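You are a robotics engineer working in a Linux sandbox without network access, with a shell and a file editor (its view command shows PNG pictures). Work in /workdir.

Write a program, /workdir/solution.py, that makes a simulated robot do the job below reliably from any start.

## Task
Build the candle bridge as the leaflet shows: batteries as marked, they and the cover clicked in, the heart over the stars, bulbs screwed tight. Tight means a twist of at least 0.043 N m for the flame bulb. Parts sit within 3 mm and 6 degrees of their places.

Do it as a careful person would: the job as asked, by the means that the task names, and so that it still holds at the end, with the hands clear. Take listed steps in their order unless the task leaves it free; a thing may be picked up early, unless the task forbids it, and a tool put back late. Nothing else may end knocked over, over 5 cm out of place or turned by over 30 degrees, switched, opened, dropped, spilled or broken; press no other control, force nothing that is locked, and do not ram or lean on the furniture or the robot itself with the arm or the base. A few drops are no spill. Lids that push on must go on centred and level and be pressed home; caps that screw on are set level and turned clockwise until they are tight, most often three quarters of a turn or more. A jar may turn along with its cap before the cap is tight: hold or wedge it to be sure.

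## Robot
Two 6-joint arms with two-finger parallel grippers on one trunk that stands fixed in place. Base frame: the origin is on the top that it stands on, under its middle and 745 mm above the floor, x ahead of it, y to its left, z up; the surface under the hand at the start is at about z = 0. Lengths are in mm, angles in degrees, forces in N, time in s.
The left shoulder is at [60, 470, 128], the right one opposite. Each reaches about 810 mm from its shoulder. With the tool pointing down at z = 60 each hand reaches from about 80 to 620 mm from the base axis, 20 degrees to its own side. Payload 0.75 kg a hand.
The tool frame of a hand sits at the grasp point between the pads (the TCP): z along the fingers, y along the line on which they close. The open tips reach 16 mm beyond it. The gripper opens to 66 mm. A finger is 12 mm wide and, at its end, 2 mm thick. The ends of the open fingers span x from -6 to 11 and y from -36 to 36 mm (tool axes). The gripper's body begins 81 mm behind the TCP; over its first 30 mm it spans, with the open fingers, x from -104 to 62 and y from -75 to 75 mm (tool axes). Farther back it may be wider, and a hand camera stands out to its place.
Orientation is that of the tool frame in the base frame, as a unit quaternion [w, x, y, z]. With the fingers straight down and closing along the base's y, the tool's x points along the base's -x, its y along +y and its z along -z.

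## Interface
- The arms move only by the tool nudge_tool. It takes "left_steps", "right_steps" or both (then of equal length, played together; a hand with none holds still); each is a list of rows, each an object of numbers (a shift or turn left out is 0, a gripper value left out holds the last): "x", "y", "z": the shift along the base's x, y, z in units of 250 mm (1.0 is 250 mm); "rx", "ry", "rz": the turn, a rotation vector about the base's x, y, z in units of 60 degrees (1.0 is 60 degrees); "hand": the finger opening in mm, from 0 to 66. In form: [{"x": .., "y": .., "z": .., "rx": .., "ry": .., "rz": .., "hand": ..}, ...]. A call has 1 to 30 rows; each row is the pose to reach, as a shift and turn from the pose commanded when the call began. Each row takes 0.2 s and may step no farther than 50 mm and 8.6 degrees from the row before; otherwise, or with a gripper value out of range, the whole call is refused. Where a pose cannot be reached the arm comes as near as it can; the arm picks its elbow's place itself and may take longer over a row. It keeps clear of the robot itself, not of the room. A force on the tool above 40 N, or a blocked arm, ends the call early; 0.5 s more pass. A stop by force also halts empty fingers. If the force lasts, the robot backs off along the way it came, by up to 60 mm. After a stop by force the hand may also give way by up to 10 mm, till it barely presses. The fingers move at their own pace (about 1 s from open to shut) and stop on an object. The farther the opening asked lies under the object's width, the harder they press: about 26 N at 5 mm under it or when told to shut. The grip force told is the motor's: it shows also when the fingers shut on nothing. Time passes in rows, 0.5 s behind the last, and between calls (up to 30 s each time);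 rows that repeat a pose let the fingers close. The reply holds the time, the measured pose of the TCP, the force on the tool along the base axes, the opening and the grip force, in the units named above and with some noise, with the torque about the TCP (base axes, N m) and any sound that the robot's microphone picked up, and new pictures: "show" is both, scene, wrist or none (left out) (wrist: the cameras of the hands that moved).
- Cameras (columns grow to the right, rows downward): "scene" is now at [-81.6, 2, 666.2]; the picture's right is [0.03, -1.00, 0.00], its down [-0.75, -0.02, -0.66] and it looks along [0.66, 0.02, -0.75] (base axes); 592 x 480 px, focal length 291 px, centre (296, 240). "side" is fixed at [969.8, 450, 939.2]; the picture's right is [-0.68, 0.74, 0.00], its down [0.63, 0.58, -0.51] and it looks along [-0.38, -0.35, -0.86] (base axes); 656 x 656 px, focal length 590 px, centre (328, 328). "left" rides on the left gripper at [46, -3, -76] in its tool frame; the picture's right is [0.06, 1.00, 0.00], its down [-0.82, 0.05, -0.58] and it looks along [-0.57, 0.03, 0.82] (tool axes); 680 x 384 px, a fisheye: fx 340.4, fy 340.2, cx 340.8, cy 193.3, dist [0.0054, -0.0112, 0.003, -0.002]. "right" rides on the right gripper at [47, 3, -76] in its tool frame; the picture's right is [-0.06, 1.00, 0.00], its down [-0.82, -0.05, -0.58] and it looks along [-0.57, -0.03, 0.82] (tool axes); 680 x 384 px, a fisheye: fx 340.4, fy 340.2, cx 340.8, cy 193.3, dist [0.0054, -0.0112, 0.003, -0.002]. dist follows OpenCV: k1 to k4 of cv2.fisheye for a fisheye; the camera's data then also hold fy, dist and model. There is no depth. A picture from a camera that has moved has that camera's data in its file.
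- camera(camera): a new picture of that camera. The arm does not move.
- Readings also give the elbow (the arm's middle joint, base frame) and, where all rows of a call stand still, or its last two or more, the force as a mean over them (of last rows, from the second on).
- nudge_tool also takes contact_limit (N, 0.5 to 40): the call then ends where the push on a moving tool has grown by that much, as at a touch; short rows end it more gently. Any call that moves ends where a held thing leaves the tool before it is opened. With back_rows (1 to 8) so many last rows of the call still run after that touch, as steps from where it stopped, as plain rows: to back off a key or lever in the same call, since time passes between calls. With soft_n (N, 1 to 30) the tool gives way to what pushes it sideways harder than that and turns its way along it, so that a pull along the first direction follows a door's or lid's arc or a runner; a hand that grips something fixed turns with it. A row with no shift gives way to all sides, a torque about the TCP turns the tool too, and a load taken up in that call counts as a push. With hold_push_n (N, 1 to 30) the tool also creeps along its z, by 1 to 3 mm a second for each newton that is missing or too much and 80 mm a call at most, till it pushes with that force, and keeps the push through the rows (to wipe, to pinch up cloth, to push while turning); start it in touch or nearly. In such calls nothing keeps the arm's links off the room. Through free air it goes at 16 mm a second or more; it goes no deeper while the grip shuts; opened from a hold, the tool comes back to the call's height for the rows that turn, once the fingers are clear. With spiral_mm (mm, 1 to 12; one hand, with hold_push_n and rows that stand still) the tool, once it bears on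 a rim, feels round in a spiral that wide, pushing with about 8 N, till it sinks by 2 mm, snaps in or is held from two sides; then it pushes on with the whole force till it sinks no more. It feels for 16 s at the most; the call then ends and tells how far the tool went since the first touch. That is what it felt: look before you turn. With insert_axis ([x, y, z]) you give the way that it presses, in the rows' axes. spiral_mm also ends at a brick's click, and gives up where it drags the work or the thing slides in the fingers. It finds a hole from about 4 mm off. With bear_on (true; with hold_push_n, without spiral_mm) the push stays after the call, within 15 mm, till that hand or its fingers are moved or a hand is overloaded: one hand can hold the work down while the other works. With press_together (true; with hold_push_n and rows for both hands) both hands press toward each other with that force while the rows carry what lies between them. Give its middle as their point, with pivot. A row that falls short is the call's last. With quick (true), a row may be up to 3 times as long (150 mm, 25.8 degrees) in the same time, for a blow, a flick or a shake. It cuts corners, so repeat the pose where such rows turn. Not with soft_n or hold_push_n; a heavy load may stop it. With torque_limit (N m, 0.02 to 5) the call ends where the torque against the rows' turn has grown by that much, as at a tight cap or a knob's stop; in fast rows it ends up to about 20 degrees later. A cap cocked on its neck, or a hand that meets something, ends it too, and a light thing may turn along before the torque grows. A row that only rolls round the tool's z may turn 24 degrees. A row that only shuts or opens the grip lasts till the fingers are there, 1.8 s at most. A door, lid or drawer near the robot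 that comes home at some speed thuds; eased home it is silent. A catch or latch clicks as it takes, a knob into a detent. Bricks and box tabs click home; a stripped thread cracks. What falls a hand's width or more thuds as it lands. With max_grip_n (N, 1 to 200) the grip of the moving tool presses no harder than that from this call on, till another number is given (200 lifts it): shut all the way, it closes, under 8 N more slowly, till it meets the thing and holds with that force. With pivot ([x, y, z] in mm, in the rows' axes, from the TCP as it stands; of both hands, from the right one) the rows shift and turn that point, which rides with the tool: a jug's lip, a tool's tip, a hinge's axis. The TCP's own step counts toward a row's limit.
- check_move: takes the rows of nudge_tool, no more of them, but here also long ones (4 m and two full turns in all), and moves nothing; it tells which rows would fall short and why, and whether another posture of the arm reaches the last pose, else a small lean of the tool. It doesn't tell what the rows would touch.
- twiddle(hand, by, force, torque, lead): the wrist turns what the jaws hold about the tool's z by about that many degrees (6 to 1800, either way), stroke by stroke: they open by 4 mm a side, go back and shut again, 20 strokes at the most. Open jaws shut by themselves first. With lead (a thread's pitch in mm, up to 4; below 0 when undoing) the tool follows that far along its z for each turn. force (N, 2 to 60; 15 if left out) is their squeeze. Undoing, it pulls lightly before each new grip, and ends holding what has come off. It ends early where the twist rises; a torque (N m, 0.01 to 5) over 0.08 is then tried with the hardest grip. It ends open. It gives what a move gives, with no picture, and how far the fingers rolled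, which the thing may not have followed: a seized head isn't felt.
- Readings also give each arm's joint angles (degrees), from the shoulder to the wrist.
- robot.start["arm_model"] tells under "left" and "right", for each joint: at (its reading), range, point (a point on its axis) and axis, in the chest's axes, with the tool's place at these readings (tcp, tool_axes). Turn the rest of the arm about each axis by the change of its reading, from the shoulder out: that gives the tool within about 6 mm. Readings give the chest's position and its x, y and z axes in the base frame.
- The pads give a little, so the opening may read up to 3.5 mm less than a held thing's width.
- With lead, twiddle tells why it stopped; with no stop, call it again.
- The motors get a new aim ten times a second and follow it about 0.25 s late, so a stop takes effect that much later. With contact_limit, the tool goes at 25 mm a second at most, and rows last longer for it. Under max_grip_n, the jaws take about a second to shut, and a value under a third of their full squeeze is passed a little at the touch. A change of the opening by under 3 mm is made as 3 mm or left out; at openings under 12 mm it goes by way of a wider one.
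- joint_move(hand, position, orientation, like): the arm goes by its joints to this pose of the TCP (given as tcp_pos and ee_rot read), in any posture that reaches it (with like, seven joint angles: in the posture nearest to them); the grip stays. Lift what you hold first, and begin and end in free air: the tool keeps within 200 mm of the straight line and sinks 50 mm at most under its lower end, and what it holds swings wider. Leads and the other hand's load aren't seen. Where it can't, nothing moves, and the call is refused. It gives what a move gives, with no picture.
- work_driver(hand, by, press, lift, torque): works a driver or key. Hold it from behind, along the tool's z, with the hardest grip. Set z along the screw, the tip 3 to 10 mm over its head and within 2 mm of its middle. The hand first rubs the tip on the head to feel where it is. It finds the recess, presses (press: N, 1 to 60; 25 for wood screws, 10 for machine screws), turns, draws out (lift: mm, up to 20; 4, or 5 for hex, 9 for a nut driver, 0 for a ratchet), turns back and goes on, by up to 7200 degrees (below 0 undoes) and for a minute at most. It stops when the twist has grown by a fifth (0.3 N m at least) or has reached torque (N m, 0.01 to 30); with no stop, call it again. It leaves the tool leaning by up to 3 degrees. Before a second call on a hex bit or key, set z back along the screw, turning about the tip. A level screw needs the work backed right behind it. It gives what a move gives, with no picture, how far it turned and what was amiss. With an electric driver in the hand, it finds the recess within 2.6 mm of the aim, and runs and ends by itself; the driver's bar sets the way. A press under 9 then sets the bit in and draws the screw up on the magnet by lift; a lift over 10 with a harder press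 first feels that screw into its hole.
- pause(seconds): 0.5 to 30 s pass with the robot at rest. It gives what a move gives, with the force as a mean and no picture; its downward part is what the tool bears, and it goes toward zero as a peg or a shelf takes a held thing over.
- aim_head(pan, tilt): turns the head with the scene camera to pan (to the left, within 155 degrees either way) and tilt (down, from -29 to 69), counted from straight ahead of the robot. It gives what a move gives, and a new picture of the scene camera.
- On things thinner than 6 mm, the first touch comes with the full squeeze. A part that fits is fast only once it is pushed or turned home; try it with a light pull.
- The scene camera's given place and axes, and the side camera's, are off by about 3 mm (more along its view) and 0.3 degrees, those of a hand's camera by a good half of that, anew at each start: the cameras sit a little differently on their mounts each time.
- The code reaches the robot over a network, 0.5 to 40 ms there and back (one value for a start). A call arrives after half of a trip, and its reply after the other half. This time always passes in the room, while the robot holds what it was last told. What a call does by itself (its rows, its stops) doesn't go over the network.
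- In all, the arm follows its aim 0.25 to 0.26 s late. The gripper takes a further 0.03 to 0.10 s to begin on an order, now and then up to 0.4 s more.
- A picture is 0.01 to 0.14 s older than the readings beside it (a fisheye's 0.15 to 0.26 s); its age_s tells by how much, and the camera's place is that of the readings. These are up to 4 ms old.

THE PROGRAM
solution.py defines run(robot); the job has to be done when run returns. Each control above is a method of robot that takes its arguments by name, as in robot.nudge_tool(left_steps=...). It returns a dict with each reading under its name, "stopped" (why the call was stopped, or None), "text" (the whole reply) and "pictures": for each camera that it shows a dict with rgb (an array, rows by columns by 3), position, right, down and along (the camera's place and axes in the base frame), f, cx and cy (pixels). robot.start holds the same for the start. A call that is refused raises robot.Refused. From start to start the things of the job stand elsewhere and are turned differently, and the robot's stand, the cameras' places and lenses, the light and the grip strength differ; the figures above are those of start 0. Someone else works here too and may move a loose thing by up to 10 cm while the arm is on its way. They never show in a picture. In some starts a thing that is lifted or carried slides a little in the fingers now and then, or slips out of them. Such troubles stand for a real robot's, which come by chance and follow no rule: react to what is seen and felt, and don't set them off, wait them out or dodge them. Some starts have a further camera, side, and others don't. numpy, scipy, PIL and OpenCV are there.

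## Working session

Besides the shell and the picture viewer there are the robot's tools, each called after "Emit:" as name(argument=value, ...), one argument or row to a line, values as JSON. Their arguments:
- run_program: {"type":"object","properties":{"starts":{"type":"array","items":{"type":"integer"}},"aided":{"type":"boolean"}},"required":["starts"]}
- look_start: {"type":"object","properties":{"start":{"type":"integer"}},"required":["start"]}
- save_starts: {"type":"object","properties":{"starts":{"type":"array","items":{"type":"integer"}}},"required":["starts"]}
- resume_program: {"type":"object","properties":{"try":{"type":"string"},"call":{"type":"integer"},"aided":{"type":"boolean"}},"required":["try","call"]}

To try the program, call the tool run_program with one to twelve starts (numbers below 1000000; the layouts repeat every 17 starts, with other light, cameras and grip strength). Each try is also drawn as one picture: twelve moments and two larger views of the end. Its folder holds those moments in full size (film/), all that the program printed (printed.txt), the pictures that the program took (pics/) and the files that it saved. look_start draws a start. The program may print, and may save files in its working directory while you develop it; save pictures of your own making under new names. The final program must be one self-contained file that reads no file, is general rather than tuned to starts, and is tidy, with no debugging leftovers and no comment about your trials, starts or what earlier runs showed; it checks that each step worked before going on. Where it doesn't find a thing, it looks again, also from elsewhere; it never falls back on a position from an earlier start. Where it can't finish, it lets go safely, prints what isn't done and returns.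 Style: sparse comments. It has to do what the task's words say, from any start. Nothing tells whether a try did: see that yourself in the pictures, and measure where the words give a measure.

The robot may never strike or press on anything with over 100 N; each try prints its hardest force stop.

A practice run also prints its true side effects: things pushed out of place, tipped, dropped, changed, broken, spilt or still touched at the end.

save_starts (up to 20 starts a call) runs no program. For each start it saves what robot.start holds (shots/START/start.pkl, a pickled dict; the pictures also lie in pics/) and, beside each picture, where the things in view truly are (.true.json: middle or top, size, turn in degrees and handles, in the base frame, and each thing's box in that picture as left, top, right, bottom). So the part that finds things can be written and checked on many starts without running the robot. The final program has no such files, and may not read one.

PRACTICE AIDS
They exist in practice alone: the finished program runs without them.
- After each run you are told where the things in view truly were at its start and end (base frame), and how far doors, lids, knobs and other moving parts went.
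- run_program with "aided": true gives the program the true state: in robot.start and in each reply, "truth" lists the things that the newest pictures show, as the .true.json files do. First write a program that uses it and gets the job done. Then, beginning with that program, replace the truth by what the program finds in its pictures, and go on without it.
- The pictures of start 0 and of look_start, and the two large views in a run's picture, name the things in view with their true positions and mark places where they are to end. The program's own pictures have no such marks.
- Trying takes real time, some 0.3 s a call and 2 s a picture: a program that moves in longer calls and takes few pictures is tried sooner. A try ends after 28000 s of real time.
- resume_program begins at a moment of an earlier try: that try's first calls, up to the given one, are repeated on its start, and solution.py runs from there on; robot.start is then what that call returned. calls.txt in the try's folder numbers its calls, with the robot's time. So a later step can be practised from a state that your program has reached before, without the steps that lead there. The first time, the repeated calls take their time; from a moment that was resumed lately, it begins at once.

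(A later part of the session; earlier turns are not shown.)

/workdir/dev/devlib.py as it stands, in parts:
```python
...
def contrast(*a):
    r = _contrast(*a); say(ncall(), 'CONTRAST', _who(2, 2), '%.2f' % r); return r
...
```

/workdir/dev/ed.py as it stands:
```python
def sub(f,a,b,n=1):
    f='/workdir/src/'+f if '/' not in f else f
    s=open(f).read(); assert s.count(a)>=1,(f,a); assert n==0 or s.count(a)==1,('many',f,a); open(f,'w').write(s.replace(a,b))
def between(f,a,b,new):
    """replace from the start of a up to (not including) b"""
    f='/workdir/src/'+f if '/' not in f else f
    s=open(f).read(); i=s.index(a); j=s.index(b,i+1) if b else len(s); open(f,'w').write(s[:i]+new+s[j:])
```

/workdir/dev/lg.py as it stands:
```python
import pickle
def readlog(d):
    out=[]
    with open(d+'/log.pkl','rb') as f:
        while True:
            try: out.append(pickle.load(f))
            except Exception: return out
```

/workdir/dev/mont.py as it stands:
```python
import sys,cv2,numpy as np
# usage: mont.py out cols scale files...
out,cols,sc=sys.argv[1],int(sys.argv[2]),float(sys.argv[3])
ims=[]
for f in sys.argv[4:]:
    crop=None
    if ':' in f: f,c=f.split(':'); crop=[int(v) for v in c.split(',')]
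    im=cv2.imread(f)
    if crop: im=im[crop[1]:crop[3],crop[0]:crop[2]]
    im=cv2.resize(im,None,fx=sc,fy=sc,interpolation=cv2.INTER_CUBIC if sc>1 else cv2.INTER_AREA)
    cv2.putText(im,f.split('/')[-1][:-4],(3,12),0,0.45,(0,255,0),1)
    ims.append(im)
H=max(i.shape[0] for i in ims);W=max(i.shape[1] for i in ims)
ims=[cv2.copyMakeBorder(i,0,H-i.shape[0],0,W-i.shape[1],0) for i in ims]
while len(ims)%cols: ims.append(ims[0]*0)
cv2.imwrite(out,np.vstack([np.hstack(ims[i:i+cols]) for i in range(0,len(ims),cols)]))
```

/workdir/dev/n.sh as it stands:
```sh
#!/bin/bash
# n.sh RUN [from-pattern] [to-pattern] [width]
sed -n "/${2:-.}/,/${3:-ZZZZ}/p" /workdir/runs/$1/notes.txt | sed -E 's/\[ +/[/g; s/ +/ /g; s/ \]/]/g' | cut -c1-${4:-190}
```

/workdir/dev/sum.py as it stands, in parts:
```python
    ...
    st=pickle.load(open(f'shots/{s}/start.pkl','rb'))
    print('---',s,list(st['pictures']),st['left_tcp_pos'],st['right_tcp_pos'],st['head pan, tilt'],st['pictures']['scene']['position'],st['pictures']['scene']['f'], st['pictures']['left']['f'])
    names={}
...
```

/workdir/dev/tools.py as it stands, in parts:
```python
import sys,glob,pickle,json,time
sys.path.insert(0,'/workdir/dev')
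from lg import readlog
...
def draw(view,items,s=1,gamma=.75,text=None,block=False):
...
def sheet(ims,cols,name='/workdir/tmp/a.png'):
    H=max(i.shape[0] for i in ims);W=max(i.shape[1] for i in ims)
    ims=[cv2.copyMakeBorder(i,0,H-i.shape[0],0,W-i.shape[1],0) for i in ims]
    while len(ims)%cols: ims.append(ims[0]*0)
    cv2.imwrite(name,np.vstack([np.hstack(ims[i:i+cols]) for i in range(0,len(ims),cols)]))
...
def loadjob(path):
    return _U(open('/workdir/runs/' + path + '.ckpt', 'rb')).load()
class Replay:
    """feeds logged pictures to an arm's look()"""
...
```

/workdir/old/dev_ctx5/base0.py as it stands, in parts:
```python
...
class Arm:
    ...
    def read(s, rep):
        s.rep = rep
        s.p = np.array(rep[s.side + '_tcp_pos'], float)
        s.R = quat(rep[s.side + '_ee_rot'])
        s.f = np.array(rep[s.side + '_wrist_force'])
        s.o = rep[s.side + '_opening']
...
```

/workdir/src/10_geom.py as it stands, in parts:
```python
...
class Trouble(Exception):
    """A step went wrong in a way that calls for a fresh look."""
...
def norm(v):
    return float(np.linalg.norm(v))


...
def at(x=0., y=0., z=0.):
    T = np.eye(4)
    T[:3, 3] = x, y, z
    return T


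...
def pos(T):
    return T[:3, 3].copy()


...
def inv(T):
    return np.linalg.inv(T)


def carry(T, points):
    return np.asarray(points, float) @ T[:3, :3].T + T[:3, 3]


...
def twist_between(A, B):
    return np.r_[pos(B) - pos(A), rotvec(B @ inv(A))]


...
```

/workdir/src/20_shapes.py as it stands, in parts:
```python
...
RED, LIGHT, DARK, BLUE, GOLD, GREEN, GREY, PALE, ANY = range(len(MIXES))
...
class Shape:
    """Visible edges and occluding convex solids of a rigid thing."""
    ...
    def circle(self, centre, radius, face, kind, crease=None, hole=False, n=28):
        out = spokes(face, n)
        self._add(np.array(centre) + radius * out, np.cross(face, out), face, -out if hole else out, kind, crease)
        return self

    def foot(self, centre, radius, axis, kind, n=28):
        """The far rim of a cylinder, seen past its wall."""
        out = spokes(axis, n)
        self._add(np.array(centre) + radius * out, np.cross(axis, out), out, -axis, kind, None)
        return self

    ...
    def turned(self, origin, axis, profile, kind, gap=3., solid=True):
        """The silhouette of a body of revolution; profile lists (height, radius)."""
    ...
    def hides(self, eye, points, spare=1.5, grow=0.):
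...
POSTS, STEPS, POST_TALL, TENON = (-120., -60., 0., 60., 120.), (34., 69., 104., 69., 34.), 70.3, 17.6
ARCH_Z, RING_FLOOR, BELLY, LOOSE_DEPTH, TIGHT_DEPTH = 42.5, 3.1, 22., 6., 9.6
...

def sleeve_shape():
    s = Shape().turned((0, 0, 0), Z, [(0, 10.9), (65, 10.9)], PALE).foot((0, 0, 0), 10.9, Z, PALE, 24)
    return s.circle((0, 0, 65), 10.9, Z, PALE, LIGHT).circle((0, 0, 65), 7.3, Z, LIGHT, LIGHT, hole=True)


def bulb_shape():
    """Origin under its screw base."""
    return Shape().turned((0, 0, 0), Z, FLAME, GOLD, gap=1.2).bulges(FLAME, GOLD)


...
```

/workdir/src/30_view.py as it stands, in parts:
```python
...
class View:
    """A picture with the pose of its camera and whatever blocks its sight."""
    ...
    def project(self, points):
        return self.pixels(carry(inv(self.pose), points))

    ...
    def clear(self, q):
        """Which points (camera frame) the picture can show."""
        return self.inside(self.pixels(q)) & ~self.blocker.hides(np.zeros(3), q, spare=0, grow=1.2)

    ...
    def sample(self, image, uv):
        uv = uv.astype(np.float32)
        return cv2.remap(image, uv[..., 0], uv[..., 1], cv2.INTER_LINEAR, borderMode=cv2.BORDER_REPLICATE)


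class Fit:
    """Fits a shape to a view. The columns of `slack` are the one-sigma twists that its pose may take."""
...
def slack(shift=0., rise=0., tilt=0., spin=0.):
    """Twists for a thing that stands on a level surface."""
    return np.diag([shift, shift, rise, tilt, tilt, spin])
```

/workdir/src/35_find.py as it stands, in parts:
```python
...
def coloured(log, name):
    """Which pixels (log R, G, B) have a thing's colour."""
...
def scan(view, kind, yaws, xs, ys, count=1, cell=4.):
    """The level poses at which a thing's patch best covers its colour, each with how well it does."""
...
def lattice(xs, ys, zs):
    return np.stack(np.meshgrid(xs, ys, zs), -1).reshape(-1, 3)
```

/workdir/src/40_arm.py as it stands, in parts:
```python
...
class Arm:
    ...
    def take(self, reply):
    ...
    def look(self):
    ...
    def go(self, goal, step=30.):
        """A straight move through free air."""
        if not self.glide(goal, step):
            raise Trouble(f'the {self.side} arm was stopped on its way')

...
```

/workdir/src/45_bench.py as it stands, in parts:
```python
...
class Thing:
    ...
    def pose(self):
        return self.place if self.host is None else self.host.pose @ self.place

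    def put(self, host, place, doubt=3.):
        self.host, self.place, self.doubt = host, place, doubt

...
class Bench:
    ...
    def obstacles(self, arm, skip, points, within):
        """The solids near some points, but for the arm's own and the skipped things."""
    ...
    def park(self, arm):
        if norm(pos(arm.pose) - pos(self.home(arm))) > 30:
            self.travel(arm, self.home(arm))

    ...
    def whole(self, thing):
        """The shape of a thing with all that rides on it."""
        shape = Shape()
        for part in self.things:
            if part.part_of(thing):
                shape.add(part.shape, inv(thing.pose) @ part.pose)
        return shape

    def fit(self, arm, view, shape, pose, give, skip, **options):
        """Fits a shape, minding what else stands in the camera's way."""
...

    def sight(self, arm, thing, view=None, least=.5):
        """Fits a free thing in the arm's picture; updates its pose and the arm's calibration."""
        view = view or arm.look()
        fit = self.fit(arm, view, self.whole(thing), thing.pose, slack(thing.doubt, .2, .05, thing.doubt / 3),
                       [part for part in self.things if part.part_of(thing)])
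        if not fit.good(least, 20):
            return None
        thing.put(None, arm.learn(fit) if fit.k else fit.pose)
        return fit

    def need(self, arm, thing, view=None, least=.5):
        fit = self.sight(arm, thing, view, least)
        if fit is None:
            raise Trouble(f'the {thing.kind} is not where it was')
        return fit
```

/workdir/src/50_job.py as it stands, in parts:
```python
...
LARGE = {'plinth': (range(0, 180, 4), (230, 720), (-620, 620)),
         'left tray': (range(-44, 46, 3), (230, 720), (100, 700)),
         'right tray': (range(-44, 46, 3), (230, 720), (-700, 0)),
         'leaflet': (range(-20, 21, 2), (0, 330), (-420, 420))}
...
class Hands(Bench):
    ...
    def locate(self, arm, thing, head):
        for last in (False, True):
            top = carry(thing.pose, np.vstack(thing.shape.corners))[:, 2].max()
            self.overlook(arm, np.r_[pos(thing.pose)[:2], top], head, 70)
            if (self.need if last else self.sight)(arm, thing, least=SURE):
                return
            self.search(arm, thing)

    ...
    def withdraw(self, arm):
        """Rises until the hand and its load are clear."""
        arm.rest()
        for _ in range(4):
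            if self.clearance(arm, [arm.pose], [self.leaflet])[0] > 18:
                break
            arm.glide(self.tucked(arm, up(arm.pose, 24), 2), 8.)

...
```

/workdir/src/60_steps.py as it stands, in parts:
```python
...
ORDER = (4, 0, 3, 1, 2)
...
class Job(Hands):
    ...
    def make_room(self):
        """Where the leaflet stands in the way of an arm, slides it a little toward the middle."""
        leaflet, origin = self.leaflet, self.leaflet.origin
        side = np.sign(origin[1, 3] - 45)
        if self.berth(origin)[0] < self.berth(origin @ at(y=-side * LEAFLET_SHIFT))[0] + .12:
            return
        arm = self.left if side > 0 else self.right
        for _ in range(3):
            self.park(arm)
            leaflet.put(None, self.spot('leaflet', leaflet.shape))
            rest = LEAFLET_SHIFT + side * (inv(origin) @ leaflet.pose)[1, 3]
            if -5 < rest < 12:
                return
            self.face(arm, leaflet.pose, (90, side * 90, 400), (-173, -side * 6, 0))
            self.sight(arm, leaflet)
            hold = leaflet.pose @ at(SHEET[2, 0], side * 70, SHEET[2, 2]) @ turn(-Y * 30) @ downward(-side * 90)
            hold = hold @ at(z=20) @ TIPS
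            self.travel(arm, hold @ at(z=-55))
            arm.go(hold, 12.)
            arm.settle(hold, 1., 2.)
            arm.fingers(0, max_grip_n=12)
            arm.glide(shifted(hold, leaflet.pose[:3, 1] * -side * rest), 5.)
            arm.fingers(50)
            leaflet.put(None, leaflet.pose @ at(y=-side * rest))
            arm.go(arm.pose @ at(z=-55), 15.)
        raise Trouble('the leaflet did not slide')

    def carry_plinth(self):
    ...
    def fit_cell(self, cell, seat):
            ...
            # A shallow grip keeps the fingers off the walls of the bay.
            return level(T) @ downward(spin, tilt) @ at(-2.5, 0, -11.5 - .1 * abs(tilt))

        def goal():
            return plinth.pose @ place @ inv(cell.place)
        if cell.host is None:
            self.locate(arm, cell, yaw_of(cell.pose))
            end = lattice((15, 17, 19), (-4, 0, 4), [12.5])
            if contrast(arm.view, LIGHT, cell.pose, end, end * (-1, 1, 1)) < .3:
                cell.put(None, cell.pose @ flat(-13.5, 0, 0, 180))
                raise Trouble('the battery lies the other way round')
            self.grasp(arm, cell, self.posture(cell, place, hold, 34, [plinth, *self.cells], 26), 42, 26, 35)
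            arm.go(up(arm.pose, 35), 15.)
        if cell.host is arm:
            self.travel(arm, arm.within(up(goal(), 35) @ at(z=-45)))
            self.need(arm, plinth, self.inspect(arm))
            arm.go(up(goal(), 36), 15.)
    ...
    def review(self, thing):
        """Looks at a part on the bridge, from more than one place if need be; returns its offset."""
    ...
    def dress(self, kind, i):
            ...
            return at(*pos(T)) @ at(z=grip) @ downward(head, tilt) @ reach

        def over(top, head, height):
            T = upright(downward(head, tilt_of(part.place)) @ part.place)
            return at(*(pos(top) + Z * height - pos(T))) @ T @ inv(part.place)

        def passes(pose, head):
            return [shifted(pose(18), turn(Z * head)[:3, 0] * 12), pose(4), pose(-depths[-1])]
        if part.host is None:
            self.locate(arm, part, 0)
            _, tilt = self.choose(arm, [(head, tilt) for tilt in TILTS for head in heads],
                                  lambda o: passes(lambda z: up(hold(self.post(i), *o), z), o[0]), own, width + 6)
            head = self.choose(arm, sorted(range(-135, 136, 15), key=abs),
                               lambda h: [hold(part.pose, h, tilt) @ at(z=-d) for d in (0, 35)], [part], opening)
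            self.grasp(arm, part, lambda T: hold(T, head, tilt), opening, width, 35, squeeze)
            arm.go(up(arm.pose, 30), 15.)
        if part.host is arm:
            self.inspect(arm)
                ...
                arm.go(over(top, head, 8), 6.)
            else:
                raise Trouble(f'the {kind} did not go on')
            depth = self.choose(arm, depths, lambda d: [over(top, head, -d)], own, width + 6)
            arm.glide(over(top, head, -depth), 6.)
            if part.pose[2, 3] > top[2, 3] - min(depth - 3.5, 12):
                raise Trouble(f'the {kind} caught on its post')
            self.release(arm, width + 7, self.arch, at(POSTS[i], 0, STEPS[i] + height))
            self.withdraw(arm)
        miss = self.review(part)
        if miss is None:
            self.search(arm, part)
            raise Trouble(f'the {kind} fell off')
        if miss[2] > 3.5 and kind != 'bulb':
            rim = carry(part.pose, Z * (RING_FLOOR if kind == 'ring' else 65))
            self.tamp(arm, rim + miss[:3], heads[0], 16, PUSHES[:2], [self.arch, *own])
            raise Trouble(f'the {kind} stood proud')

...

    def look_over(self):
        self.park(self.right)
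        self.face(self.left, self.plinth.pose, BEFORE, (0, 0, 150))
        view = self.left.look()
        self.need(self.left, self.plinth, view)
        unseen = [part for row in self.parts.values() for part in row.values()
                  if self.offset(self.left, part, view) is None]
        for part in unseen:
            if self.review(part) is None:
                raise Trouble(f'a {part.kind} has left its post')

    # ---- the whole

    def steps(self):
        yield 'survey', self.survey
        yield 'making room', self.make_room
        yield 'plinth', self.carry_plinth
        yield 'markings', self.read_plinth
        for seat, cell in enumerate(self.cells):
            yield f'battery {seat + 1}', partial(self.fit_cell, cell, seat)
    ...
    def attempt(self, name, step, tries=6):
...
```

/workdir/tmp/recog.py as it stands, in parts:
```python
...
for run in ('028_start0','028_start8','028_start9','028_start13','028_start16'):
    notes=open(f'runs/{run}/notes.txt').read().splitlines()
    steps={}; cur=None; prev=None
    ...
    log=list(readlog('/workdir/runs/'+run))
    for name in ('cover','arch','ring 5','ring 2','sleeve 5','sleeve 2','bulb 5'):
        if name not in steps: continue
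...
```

View /workdir/tmp/a.png

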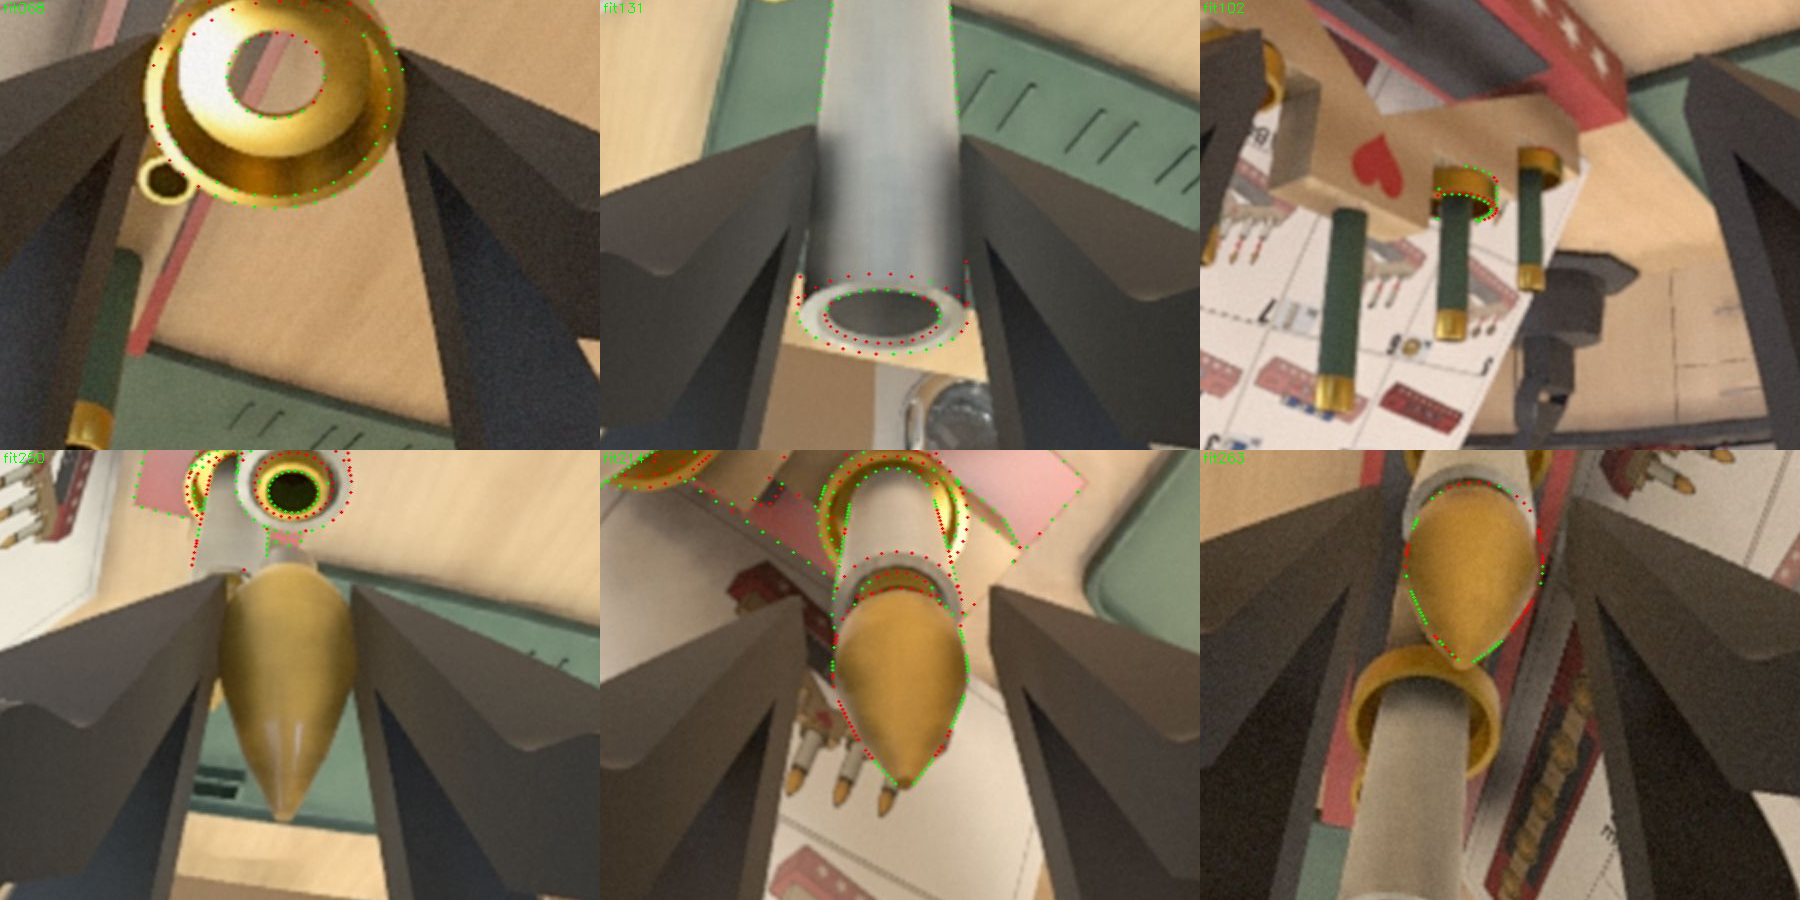

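```bash
cd /workdir && for r in 17 25 26 28; do dev/n.sh 030_start$r "STEP making" "STEP plinth" 170 | grep "fit "; grep -m3 "fit<sight" <(dev/n.sh 030_start$r "STEP battery 1" "STEP battery 2" 170); done; python3 dev/mont.py tmp/a.png 2 .6 runs/030_start17/fit008.jpg runs/030_start26/fit008.jpg; grep -h "moved" runs/030_start*/notes.txt | grep "cam" | python3 -c "
import sys,re,numpy as np
z=[]
for l in sys.stdin:
    c=np.array(l.split('cam')[1].strip().strip('[]').split(),float); z.append((abs(c[2]),l.strip()[:140]))
z.sort(reverse=True); print(*[x[1] for x in z[:12]],sep='\n')"
```

```text
10 fit 7 spot<make_room<drive 91/94 sc 0.33 moved [-2.6 0.9 0. 0. 0. 0.3]
13 fit 8 fit<sight<make_room 84/86 sc 0.23 moved [1. 2.8 0. -0. 0. 0.1] cam [3.9 5.4 -13.5 1.8 3.1 2.6]
23 fit 9 spot<make_room<drive 92/94 sc 0.34 moved [-3.6 1.5 0. 0. 0. -0.5]
56 fit 16 fit<sight<locate 42/68 sc 0.38 moved [-1. -2.6 -0. -0. -0. 0.2] cam [-0.3 1.3 1.2 0. -0.1 0.1]
60 fit 27 fit<sight<need 52/68 sc 0.59 moved [0.7 0.4 -0. -0. 0. 0.] cam [-1. 0.8 2.4 -0. -0.2 0.2]
62 fit 28 fit<sight<need 38/68 sc 0.59 moved [-0.5 -0.4 -0. -0. 0. -0.2] cam [-0.2 0.7 1.7 -0. -0.2 0.3]
10 fit 7 spot<make_room<drive 86/114 sc 0.23 moved [1.3 2.5 0. 0. 0. 1.]
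13 fit 8 fit<sight<make_room 63/63 sc 0.15 moved [-0.4 0.8 0. -0. -0. -0.2] cam [-0.7 5.3 -4.9 3.4 3.8 2.7]
23 fit 9 spot<make_room<drive 87/121 sc 0.24 moved [0.9 1.4 0. 0. 0. 0.5]
50 fit 16 fit<sight<locate 67/68 sc 0.23 moved [3.4 4.9 -0. 0. -0. -0.8] cam [-0.8 -1.3 0.5 -0.1 -0. 0.1]
52 fit 17 fit<sight<need 66/66 sc 0.30 moved [0.4 0.1 -0. -0. 0. 0.1] cam [-0.7 0. 0.5 -0. -0. -0.1]
62 fit 19 fit<sight<need 182/182 sc 0.28 moved [-1.6 3.9 -0.1 -0. 0. -0.2] cam [0.4 -3.5 2.9 0.9 -0.6 0.1]
10 fit 7 spot<make_room<drive 87/95 sc 0.36 moved [1.4 0.9 0. 0. 0. 0.2]
13 fit 8 fit<sight<make_room 47/48 sc 0.38 moved [0.4 1.2 0. -0. 0. -0.2] cam [1.6 -6.8 -0.8 -0.5 -2.2 1.4]
24 fit 9 spot<make_room<drive 86/105 sc 0.37 moved [-1. -0.9 0. 0. 0. 0.2]
73 fit 18 fit<sight<locate 68/68 sc 0.29 moved [-0.6 -0.8 0. 0. -0. -0.3] cam [0.8 0.7 -1.6 -0.8 -0.5 0.9]
75 fit 19 fit<sight<need 68/68 sc 0.30 moved [0.3 -0.2 -0. 0. -0. -0.] cam [-1.6 1.1 1.4 -0.5 -0.2 0.3]
86 fit 21 fit<sight<need 176/177 sc 0.30 moved [-0.6 -0.6 0. -0. 0. 0.2] cam [-1.8 1.5 -0.5 0.7 -1.5 -0.4]
10 fit 7 spot<make_room<drive 87/92 sc 0.25 moved [-0.4 0.2 0. 0. 0. -0.5]
13 fit 8 fit<sight<make_room 59/59 sc 0.12 moved [0.2 0.3 0. -0. 0. -0.] cam [-1.1 -2.8 -1. 0. -0. -0.2]
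23 fit 9 spot<make_room<drive 91/92 sc 0.19 moved [-3.2 2.4 0. 0. 0. 0.7]
73 fit 18 fit<sight<locate 68/68 sc 0.23 moved [-0. -0.8 0. 0. -0. -0.4] cam [-1.8 3.4 -2.1 -0.3 0.1 1.2]
75 fit 19 fit<sight<need 66/68 sc 0.23 moved [0.3 -0.1 -0. -0. 0. -0.1] cam [-0.8 0.3 0.6 -0. 0. 0.2]
85 fit 21 fit<sight<need 169/174 sc 0.31 moved [-2.2 1. -0. -0. 0. -0.2] cam [1.3 -0.8 0.6 0.2 -0.7 -0.2]
13    fit 8 fit<sight<make_room 84/86 sc 0.23 moved [ 1.   2.8  0.  -0.   0.   0.1] cam [  3.9   5.4 -13.5   1.8   3.1   2.6]
13    fit 8 fit<sight<make_room 63/63 sc 0.15 moved [-0.4  0.8  0.  -0.  -0.  -0.2] cam [-0.7  5.3 -4.9  3.4  3.8  2.7]
76    fit 32 fit<sight<need 174/178 sc 0.30 moved [-7.4  3.7 -0.1  0.  -0.  -1.5] cam [-0.6 -1.4  4.7  0.3 -0.4 -0.1]
259    fit 61 fit<sight<need 631/781 sc 0.51 moved [ 0.7  0.2  0.1  0.  -0.   0.2] cam [ 1.  -0.6 -4.1  0.1  0.6 -0. ]
245    fit 58 fit<sight<need 640/787 sc 0.56 moved [ 0.6  1.5  0.1 -0.  -0.   0.1] cam [ 0.7 -1.1 -3.7  0.3  0.6  0.1]
8    fit 2 find_fingertips<survey<drive 94/98 sc 0.25 moved [0. 0. 0. 0. 0. 0.] cam [-0.6 -1.3  3.6  0.  -0.   0.1]
60    fit 15 fit<sight<locate 68/68 sc 0.25 moved [-0.5 -0.4  0.  -0.   0.  -0.6] cam [ 0.5  5.  -3.4  1.1 -0.2  1.1]
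68    fit 30 fit<sight<need 64/68 sc 0.59 moved [-0.8  0.1 -0.1 -0.   0.   0.1] cam [-0.7 -0.2  3.3 -0.  -0.3 -0. ]
27    fit 10 fit<sight<locate 236/236 sc 0.29 moved [-0.2 -3.3  0.  -0.   0.  -0.6] cam [-2.8 -3.7  3.3  0.8 -1.2 -0.9]
248    fit 60 fit<sight<need 626/779 sc 0.49 moved [ 0.6  2.5  0.1 -0.  -0.   0.2] cam [ 0.4 -1.3 -3.3  0.3  0.6  0.1]
5    fit 1 find_fingertips<survey<drive 93/98 sc 0.23 moved [0. 0. 0. 0. 0. 0.] cam [-1.4 -0.2  3.2 -0.   0.   0. ]
62    fit 20 fit<sight<need 195/200 sc 0.37 moved [ 0.1  1.8 -0.1  0.  -0.   0.6] cam [ 2.4 -3.2  3.1 -0.3  1.7 -0.4]
```

View /workdir/tmp/a.png

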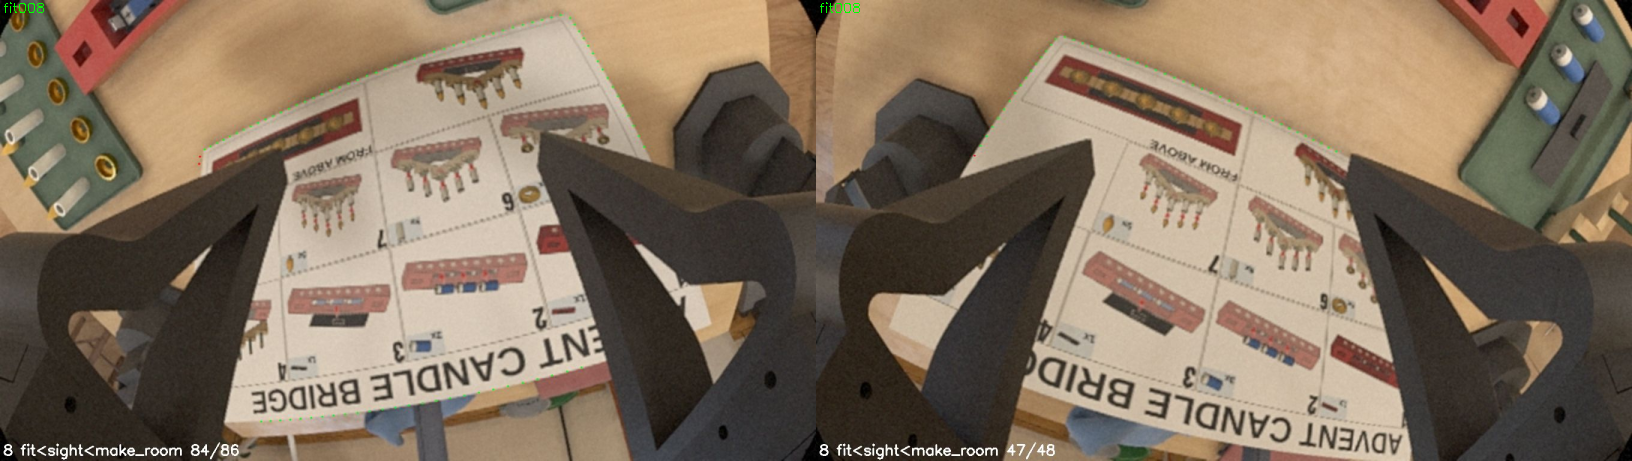

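```bash
cd /workdir && cat > tmp/slv.py <<'E'
import sys; sys.path.insert(0,'/workdir/dev')
from tools import *
import re
def variant(kind,top):
    s=Shape().turned((0,0,0),Z,[(0,10.9),(65,10.9)],kind).foot((0,0,0),10.9,Z,PALE,24)
    if top: s.circle((0,0,65),10.9,Z,kind,ANY).circle((0,0,65),7.3,Z,ANY,ANY,hole=True)
    return s
V={'old':sleeve_shape(),'any':variant(ANY,1),'side':variant(ANY,0)}
res={}
for run in sys.argv[1:]:
    notes=open(f'runs/{run}/notes.txt').read().splitlines(); first={}; cur=None
    for l in notes:
        if l.startswith('STEP'): cur=l[5:]
        m=re.match(r'(\d+) +fit \d+ fit<offset<review',l)
        if m and cur not in first: first[cur]=int(m[1])
    log=list(readlog('/workdir/runs/'+run))
    for kind in ('ring','sleeve'):
        for i in ORDER:
            name=f'{kind} {i+1}'; job=loadjob(run+'/'+name.replace(' ','_')); arm=job.left; arm.robot=Replay(); call=first[name]
            r=next(log[k][2] for k in range(call,0,-1) if 'left_tcp_pos' in log[k][2]); arm.take(r); arm.robot.rep=log[call][2]
            view=arm.look(); job.sight(arm,job.plinth,view,.3)
            part=job.parts['sleeve'][i]; part.put(job.arch,at(POSTS[i],0,STEPS[i]+RING_FLOOR)); out=''
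            for k,shape in V.items():
                f=job.fit(arm,view,shape,part.pose,slack(1.2,3,2,.5),[part],camera=False); res.setdefault((kind,k),[]).append(f.share)
                if kind=='sleeve': res.setdefault(('dz',k),[]).append(f.pose[2,3]-part.pose[2,3])
            pts=carry(part.pose,lattice([0],[0],np.arange(0,50,2.))); q=carry(inv(view.pose),pts)
            room=job.obstacles(arm,[part,job.arch],pts,200); ok=view.clear(q)&~room.hides(pos(view.pose),pts,11,1.)
            lg=view.sample(view.log,view.project(pts[ok])[None])[0]
            res.setdefault((kind,'green'),[]).append(coloured(lg,'green').mean()); res.setdefault((kind,'white'),[]).append(coloured(lg,'white').mean())
            res.setdefault((kind,'light'),[]).append(np.median(lg.mean(1))); res.setdefault((kind,'warm'),[]).append(np.median(lg[:,0]-lg[:,1]))
for k,v in sorted(res.items()): print(k,np.sort(v)[:6],np.median(v).round(2),np.sort(v)[-6:])
E
(OMP_NUM_THREADS=1 python3 tmp/slv.py 030_start17 030_start22 030_start25 030_start26 > tmp/o1.txt 2>&1 &); OMP_NUM_THREADS=1 python3 tmp/slv.py 030_start19 030_start23 030_start28 030_start31 > tmp/o2.txt 2>&1; sleep 10; cat tmp/o1.txt tmp/o2.txt
```

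```text
('dz', 'any') [-0.35 -0.33 -0.27 -0.05 -0.03 -0.02] 0.15 [0.59 0.62 0.64 0.68 0.74 0.97]
('dz', 'old') [-0.54 -0.22 -0.08 -0.04 -0.01 -0.01] 0.09 [0.22 0.28 0.33 0.36 0.37 0.72]
('dz', 'side') [-0.05 -0.04 -0.03 -0.03 -0.03 -0.02] -0.01 [0.   0.   0.   0.   0.01 0.01]
('ring', 'any') [0.17 0.21 0.21 0.27 0.29 0.29] 0.31 [0.36 0.37 0.43 0.43 0.43 0.49]
('ring', 'green') [0.91 0.92 0.92 0.92 0.96 0.96] 0.96 [1. 1. 1. 1. 1. 1.]
('ring', 'light') [3.67 3.69 3.75 3.75 3.76 3.78] 3.87 [3.97 3.97 3.97 4.   4.02 4.04]
('ring', 'old') [0.08 0.08 0.1  0.11 0.12 0.16] 0.24 [0.28 0.29 0.29 0.3  0.31 0.33]
('ring', 'side') [0.06 0.12 0.15 0.18 0.18 0.2 ] 0.27 [0.33 0.36 0.37 0.38 0.44 0.63]
('ring', 'warm') [-0.2  -0.19 -0.18 -0.17 -0.17 -0.16] -0.12 [-0.1  -0.1  -0.09 -0.09 -0.08 -0.06]
('ring', 'white') [0. 0. 0. 0. 0. 0.] 0.0 [0. 0. 0. 0. 0. 0.]
('sleeve', 'any') [0.66 0.7  0.7  0.72 0.75 0.8 ] 0.83 [0.88 0.88 0.89 0.89 0.89 0.92]
('sleeve', 'green') [0. 0. 0. 0. 0. 0.] 0.0 [0. 0. 0. 0. 0. 0.]
('sleeve', 'light') [4.65 4.69 4.78 4.8  4.8  4.81] 4.89 [4.94 4.99 4.99 5.04 5.08 5.11]
('sleeve', 'old') [0.32 0.32 0.32 0.36 0.39 0.4 ] 0.56 [0.67 0.68 0.72 0.75 0.75 0.77]
('sleeve', 'side') [0.73 0.79 0.79 0.8  0.81 0.82] 0.85 [0.89 0.91 0.92 0.97 0.97 0.97]
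('sleeve', 'warm') [0.04 0.05 0.06 0.07 0.07 0.11] 0.13 [0.14 0.14 0.14 0.14 0.15 0.16]
('sleeve', 'white') [0.36 0.61 0.74 0.74 0.74 0.78] 0.87 [0.92 0.92 0.92 0.92 0.96 0.96]
('dz', 'any') [-0.11 -0.09 -0.04 -0.03 -0.02 -0.01] 0.26 [0.39 0.45 0.55 0.56 0.64 0.68]
('dz', 'old') [-0.09 -0.09 -0.01 -0.   -0.    0.01] 0.12 [0.43 0.5  0.61 0.62 0.65 0.68]
('dz', 'side') [-0.04 -0.03 -0.02 -0.02 -0.02 -0.01] -0.01 [0.01 0.01 0.01 0.02 0.02 0.04]
('ring', 'any') [0.21 0.21 0.23 0.28 0.29 0.29] 0.33 [0.37 0.37 0.38 0.39 0.41 0.47]
('ring', 'green') [0.92 0.96 0.96 0.96 0.96 0.96] 1.0 [1. 1. 1. 1. 1. 1.]
('ring', 'light') [3.74 3.83 3.83 3.84 3.85 3.85] 3.92 [3.98 3.99 4.01 4.04 4.05 4.06]
('ring', 'old') [0.08 0.11 0.13 0.13 0.14 0.14] 0.18 [0.21 0.21 0.23 0.25 0.25 0.28]
('ring', 'side') [0.09 0.09 0.12 0.12 0.18 0.24] 0.31 [0.38 0.38 0.4  0.41 0.41 0.52]
('ring', 'warm') [-0.17 -0.16 -0.16 -0.15 -0.14 -0.14] -0.13 [-0.12 -0.11 -0.11 -0.1  -0.09 -0.09]
('ring', 'white') [0. 0. 0. 0. 0. 0.] 0.0 [0. 0. 0. 0. 0. 0.]
('sleeve', 'any') [0.67 0.68 0.75 0.75 0.76 0.78] 0.84 [0.89 0.91 0.91 0.92 0.93 0.96]
('sleeve', 'green') [0. 0. 0. 0. 0. 0.] 0.0 [0. 0. 0. 0. 0. 0.]
('sleeve', 'light') [4.75 4.75 4.79 4.81 4.85 4.86] 4.96 [5.   5.01 5.04 5.05 5.06 5.08]
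('sleeve', 'old') [0.26 0.28 0.39 0.4  0.42 0.42] 0.57 [0.68 0.73 0.74 0.77 0.8  0.82]
('sleeve', 'side') [0.78 0.8  0.85 0.85 0.85 0.85] 0.89 [0.97 0.97 0.97 0.97 1.   1.  ]
('sleeve', 'warm') [0.08 0.09 0.09 0.09 0.09 0.09] 0.1 [0.11 0.12 0.12 0.12 0.12 0.13]
('sleeve', 'white') [0.74 0.78 0.78 0.78 0.83 0.83] 0.91 [0.92 0.92 0.92 0.92 0.92 0.96]
```

```bash
cd /workdir && cat > dev/replay.py <<'E'
"""replay(run, first, last): runs steps on logged replies (code must make the same calls)"""
import sys; sys.path.insert(0,'/workdir/dev')
import tools; from tools import *
class Tape:
    class Refused(Exception): pass
    def __init__(s,log,n): s.log,s.n,s.start=log,n,log[0][2]
    def __getattr__(s,name):
        def call(**k):
            s.n+=1
            if s.log[s.n][0]!=name: raise EOFError('diverged at %d: %s vs %s'%(s.n,name,s.log[s.n][0]))
            return s.log[s.n][2]
        return call
def replay(run,names,log=None):
    log=log or list(readlog('/workdir/runs/'+run))
    order=[l[5:].strip() for l in open(f'/workdir/runs/{run}/notes.txt') if l.startswith('STEP')]
    for name in names:
        job=loadjob(run+'/'+order[order.index(name)-1].replace(' ','_')); job.robot=job.left.robot=job.right.robot=Tape(log,job._call)
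        try: job.attempt(name,dict(job.steps())[name],1)
        except EOFError as e: print(run,name,e)
        yield job
def caller(k=2): return sys._getframe(k).f_code.co_name
E
cat > tmp/slv2.py <<'E'
import sys; sys.path.insert(0,'/workdir/dev')
from replay import *
def variant(kind,r=10.9,h=7.3):
    s=Shape().turned((0,0,0),Z,[(0,10.9),(65,10.9)],kind).foot((0,0,0),10.9,Z,kind,24)
    return s.circle((0,0,65),r,Z,kind,ANY).circle((0,0,65),h,Z,ANY,ANY,hole=True)
V={'any':variant(ANY),'any2':variant(ANY,10.7,7.3)}
init=Fit.__init__; res={}
def hook(s,view,shape,pose,sl,camera=True,search=True):
    init(s,view,shape,pose,sl,camera,search)
    if len(shape.round)==1 and len(shape.round[0])==21 and caller() in('inspect','fit') and caller(3)!='offset':
        w=caller(); res.setdefault((w,'old'),[]).append([s.share,0,0,0])
        for k,v in V.items():
            f=Fit.__new__(Fit); init(f,view,v,pose,sl,camera,search)
            d=(inv(s.camera)@s.pose); e=inv(f.camera)@f.pose; res.setdefault((w,k),[]).append([f.share,*pos(inv(d)@e)])
Fit.__init__=hook
for run in sys.argv[1:]: list(replay(run,['sleeve 5','sleeve 1','sleeve 2','sleeve 3']))
for k,v in sorted(res.items()):
    v=np.array(v); print(k,len(v),'share',np.sort(v[:,0])[:4],np.median(v[:,0]).round(2),'d',np.sort(np.hypot(v[:,1],v[:,2]))[-4:],np.median(np.hypot(v[:,1],v[:,2])).round(2),'dz',v[:,3].mean().round(2))
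E
(OMP_NUM_THREADS=1 python3 tmp/slv2.py 030_start22 030_start25 > tmp/o1.txt 2>&1 &); OMP_NUM_THREADS=1 python3 tmp/slv2.py 030_start19 030_start28 > tmp/o2.txt 2>&1; sleep 8; cat tmp/o1.txt tmp/o2.txt
```

```text
('fit', 'any') 16 share [0.79 0.79 0.8  0.8 ] 0.92 d [0.01 0.01 0.02 0.06] 0.0 dz -0.06
('fit', 'any2') 16 share [0.78 0.79 0.8  0.8 ] 0.89 d [0.16 0.18 0.2  0.21] 0.06 dz 0.23
('fit', 'old') 16 share [0.77 0.78 0.79 0.79] 0.92 d [0. 0. 0. 0.] 0.0 dz 0.0
('inspect', 'any') 27 share [0.68 0.69 0.69 0.69] 0.72 d [0.78 0.81 0.92 1.18] 0.06 dz -0.33
('inspect', 'any2') 27 share [0.62 0.62 0.64 0.68] 0.72 d [0.81 0.84 1.01 1.16] 0.07 dz -0.31
('inspect', 'old') 27 share [0.53 0.59 0.59 0.59] 0.66 d [0. 0. 0. 0.] 0.0 dz 0.0
('fit', 'any') 16 share [0.76 0.77 0.79 0.81] 0.95 d [0.01 0.01 0.03 0.23] 0.0 dz -0.04
('fit', 'any2') 16 share [0.76 0.77 0.78 0.79] 0.9 d [0.18 0.18 0.19 0.2 ] 0.09 dz 0.24
('fit', 'old') 16 share [0.76 0.77 0.79 0.79] 0.94 d [0. 0. 0. 0.] 0.0 dz 0.0
('inspect', 'any') 27 share [0.63 0.63 0.68 0.68] 0.71 d [0.86 0.95 1.24 1.33] 0.03 dz -0.34
('inspect', 'any2') 27 share [0.61 0.62 0.64 0.64] 0.73 d [0.7  0.9  0.95 1.41] 0.06 dz -0.13
('inspect', 'old') 27 share [0.56 0.57 0.61 0.61] 0.67 d [0. 0. 0. 0.] 0.0 dz 0.0
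```

```bash
cd /workdir && python3 - <<'E'
import sys; sys.path.insert(0,'dev')
from ed import *
between('20_shapes.py','def sleeve_shape():','def bulb_shape','''def sleeve_shape(kind=PALE, crease=LIGHT):
    s = Shape().turned((0, 0, 0), Z, [(0, 10.9), (65, 10.9)], kind).foot((0, 0, 0), 10.9, Z, PALE, 24)
    return s.circle((0, 0, 65), 10.9, Z, kind, crease).circle((0, 0, 65), 7.3, Z, crease, crease, hole=True)


''')
sub('60_steps.py',"""            self.withdraw(arm)
        miss = self.review(part)""","""            if kind == 'sleeve':
                # Up here it stands against the white leaflet.
                part.shape = sleeve_shape(ANY, ANY)
            self.withdraw(arm)
        miss = self.review(part)""")
sub('60_steps.py',"""        if part.host is None:
            self.locate(arm, part, 0)""","""        self.park(self.right)
        if part.host is None:
            self.locate(arm, part, 0)""")
sub('60_steps.py',"""            self.sight(arm, leaflet)
""","""            # The sheet is too poor a gauge for the arm to keep what it learns from it.
            calibration = arm.errors, arm.covariance.copy()
            self.sight(arm, leaflet)
""")
sub('60_steps.py',"""            arm.go(arm.pose @ at(z=-55), 15.)
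""","""            arm.go(arm.pose @ at(z=-55), 15.)
            arm.errors, arm.covariance = calibration
""")
sub('60_steps.py',"""            if contrast(arm.view, LIGHT, cell.pose, end, end * (-1, 1, 1)) < .3:""","""            if contrast(arm.view, LIGHT, cell.pose, end, end * (-1, 1, 1) - 13.5 * X) < 0:""")
sub('45_bench.py',"def sight(self, arm, thing, view=None, least=.5):","def sight(self, arm, thing, view=None, least=.45):")
sub('45_bench.py',"def need(self, arm, thing, view=None, least=.5):","def need(self, arm, thing, view=None, least=.45):")
between('60_steps.py','    def look_over(self):','    # ---- the whole','''    def look_over(self):
        """The bulbs hold all else on the posts."""
        self.park(self.right)
        for i, bulb in self.parts['bulb'].items():
            if self.review(bulb) is None:
                raise Trouble(f'bulb {i + 1} has left its socket')

''')
E
grep -h "inspect<" runs/030_start*/notes.txt -H | python3 -c "
import sys,re,numpy as np
z=[]
for l in sys.stdin:
    c=np.array(l.split('moved')[1].strip().strip('[]').split(),float); z.append((np.linalg.norm(c[:3])+.3*np.linalg.norm(c[3:]),l.strip()[9:140]))
z.sort(reverse=True); print(*[x[1] for x in z[:25]],sep='\n')"
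```

```text
start26/notes.txt:281    fit 69 inspect<dress<drive 56/92 sc 0.40 moved [ 0.4 -0.8 -1.3  5.8  2.   0.1]
start18/notes.txt:553    fit 155 inspect<dress<drive 57/91 sc 0.43 moved [-1.2  1.5  0.5  0.8  0.9 -0.1]
start19/notes.txt:567    fit 149 inspect<dress<drive 60/90 sc 0.30 moved [ 1.1 -0.1 -1.5 -0.2 -1.2 -0. ]
start26/notes.txt:517    fit 133 inspect<dress<drive 63/93 sc 0.45 moved [ 0.3 -0.8 -1.8  0.6  0.5 -0. ]
start19/notes.txt:947    fit 223 inspect<dress<drive 50/50 sc 0.32 moved [ 0.3 -0.4 -1.5 -1.3  0.7  0. ]
start25/notes.txt:628    fit 179 inspect<dress<drive 53/53 sc 0.35 moved [ 0.4 -0.  -1.7 -0.   0.9 -0. ]
start25/notes.txt:1231    fit 267 inspect<dress<drive 53/53 sc 0.29 moved [ 1.3 -0.  -1.2 -0.   0.6 -0. ]
start17/notes.txt:76    fit 31 inspect<fit_cell<drive 35/45 sc 0.35 moved [-0.   0.6 -1.6 -0.5  0.   0.5]
start23/notes.txt:1081    fit 235 inspect<dress<drive 47/53 sc 0.32 moved [ 0.4 -1.4 -0.7 -0.9 -0.4  0. ]
start21/notes.txt:553    fit 153 inspect<dress<drive 64/92 sc 0.26 moved [ 1.4 -0.1 -0.9 -0.1 -0.8 -0. ]
start25/notes.txt:489    fit 127 inspect<dress<drive 58/92 sc 0.40 moved [ 0.1 -0.6 -1.6  0.6  0.2 -0. ]
start31/notes.txt:575    fit 160 inspect<dress<drive 68/93 sc 0.36 moved [ 1.6  0.2 -0.4  0.2 -0.7  0. ]
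start26/notes.txt:281    fit 68 inspect<dress<drive 55/95 sc 0.47 moved [ 0.2 -0.6 -0.9  1.6  1.9  0. ]
start19/notes.txt:1107    fit 245 inspect<dress<drive 39/50 sc 0.39 moved [ 0.8  0.2 -1.5  0.3 -0.2  0.1]
start31/notes.txt:507    fit 137 inspect<dress<drive 61/88 sc 0.56 moved [-0.5  0.5  1.5 -0.5  0.1  0. ]
start19/notes.txt:642    fit 179 inspect<dress<drive 50/51 sc 0.34 moved [-0.1  0.1 -1.5  0.   1.   0. ]
start22/notes.txt:245    fit 66 inspect<dress<drive 63/95 sc 0.42 moved [ 0.9 -0.1  1.2 -0.6  0.6 -0. ]
start22/notes.txt:535    fit 151 inspect<dress<drive 65/93 sc 0.38 moved [ 1.3 -0.  -0.7 -0.  -0.9 -0. ]
start28/notes.txt:569    fit 150 inspect<dress<drive 60/87 sc 0.34 moved [ 1.2  0.2 -0.9  0.3 -0.7  0. ]
start31/notes.txt:539    fit 146 inspect<dress<drive 55/88 sc 0.30 moved [ 1.   0.3 -1.   0.3 -0.9  0.1]
start25/notes.txt:345    fit 85 inspect<dress<drive 62/97 sc 0.42 moved [ 1.2 -0.   0.9  0.5  0.5  0. ]
start26/notes.txt:958    fit 222 inspect<dress<drive 51/53 sc 0.30 moved [ 0.6  0.  -1.3 -0.2  0.9  0. ]
start23/notes.txt:455    fit 122 inspect<dress<drive 57/89 sc 0.43 moved [ 0.3 -0.8 -1.4 -0.2 -0.1  0. ]
start29/notes.txt:732    fit 194 inspect<dress<drive 43/45 sc 0.28 moved [ 0.6  0.1 -1.3 -0.  -0.9  0. ]
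start25/notes.txt:1080    fit 245 inspect<dress<drive 47/50 sc 0.30 moved [ 0.8  0.1 -1.2  0.   0.8  0. ]
```

```bash
cd /workdir && ls runs/030_start21/film | head -20; cat > tmp/spot2.py <<'E'
import sys; sys.path.insert(0,'/workdir/dev')
from tools import *
ims=[]
for run in ('030_start21','030_start25','030_start28','030_start17'):
    log=readlog('/workdir/runs/'+run); pic=[r for n,k,r in log if n=='aim_head'][-1]['pictures']['scene']
    f=sorted(glob.glob(f'runs/{run}/film/*'))
    job=loadjob(run+'/bulb_2')
    for name in (f[11],):
        pic=dict(pic,rgb=cv2.imread(name)[:,:,::-1].copy()); v=View(pic)
        (T,cover),=scan(v,'plinth',*LARGE['plinth']); fit=Fit(v,job.whole(job.plinth),T,slack(10,0,0,3))
        print(run,name,pic['rgb'].shape,round(cover,2),round(fit.share,2),twist_between(job.plinth.pose,T),twist_between(job.plinth.pose,fit.pose))
        ims.append(draw(v,[fit],s=3)[500:900,600:1200])
sheet(ims,2)
E
OMP_NUM_THREADS=1 python3 tmp/spot2.py
```

```text
00_0s.png
01_48s.png
02_129s.png
03_204s.png
04_411s.png
05_631s.png
06_867s.png
07_1068s.png
08_1462s.png
09_1802s.png
10_2338s.png
11_2485s.png
030_start21 runs/030_start21/film/11_2485s.png (400, 640, 3) 0.46 0.44 [169.46 -78.31  -0.15   0.14   0.05  -0.79] [166.26 -69.05  -0.15   0.14   0.05  -0.01]
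030_start25 runs/030_start25/film/11_2664s.png (400, 640, 3) 0.44 0.4 [166.84 -84.33   0.84  -0.01  -0.1    2.77] [186.89 -75.21   0.84  -0.02  -0.1    0.11]
030_start28 runs/030_start28/film/11_2337s.png (400, 640, 3) 0.45 0.42 [193.91 -90.74   0.21  -0.07   0.04   3.99] [190.83 -81.05   0.21  -0.07   0.05   1.51]
030_start17 runs/030_start17/film/11_2296s.png (400, 640, 3) 0.46 0.38 [149.03 -68.97   0.78  -0.1    0.02   2.77] [146.42 -62.87   0.78  -0.1    0.02   6.12]
```

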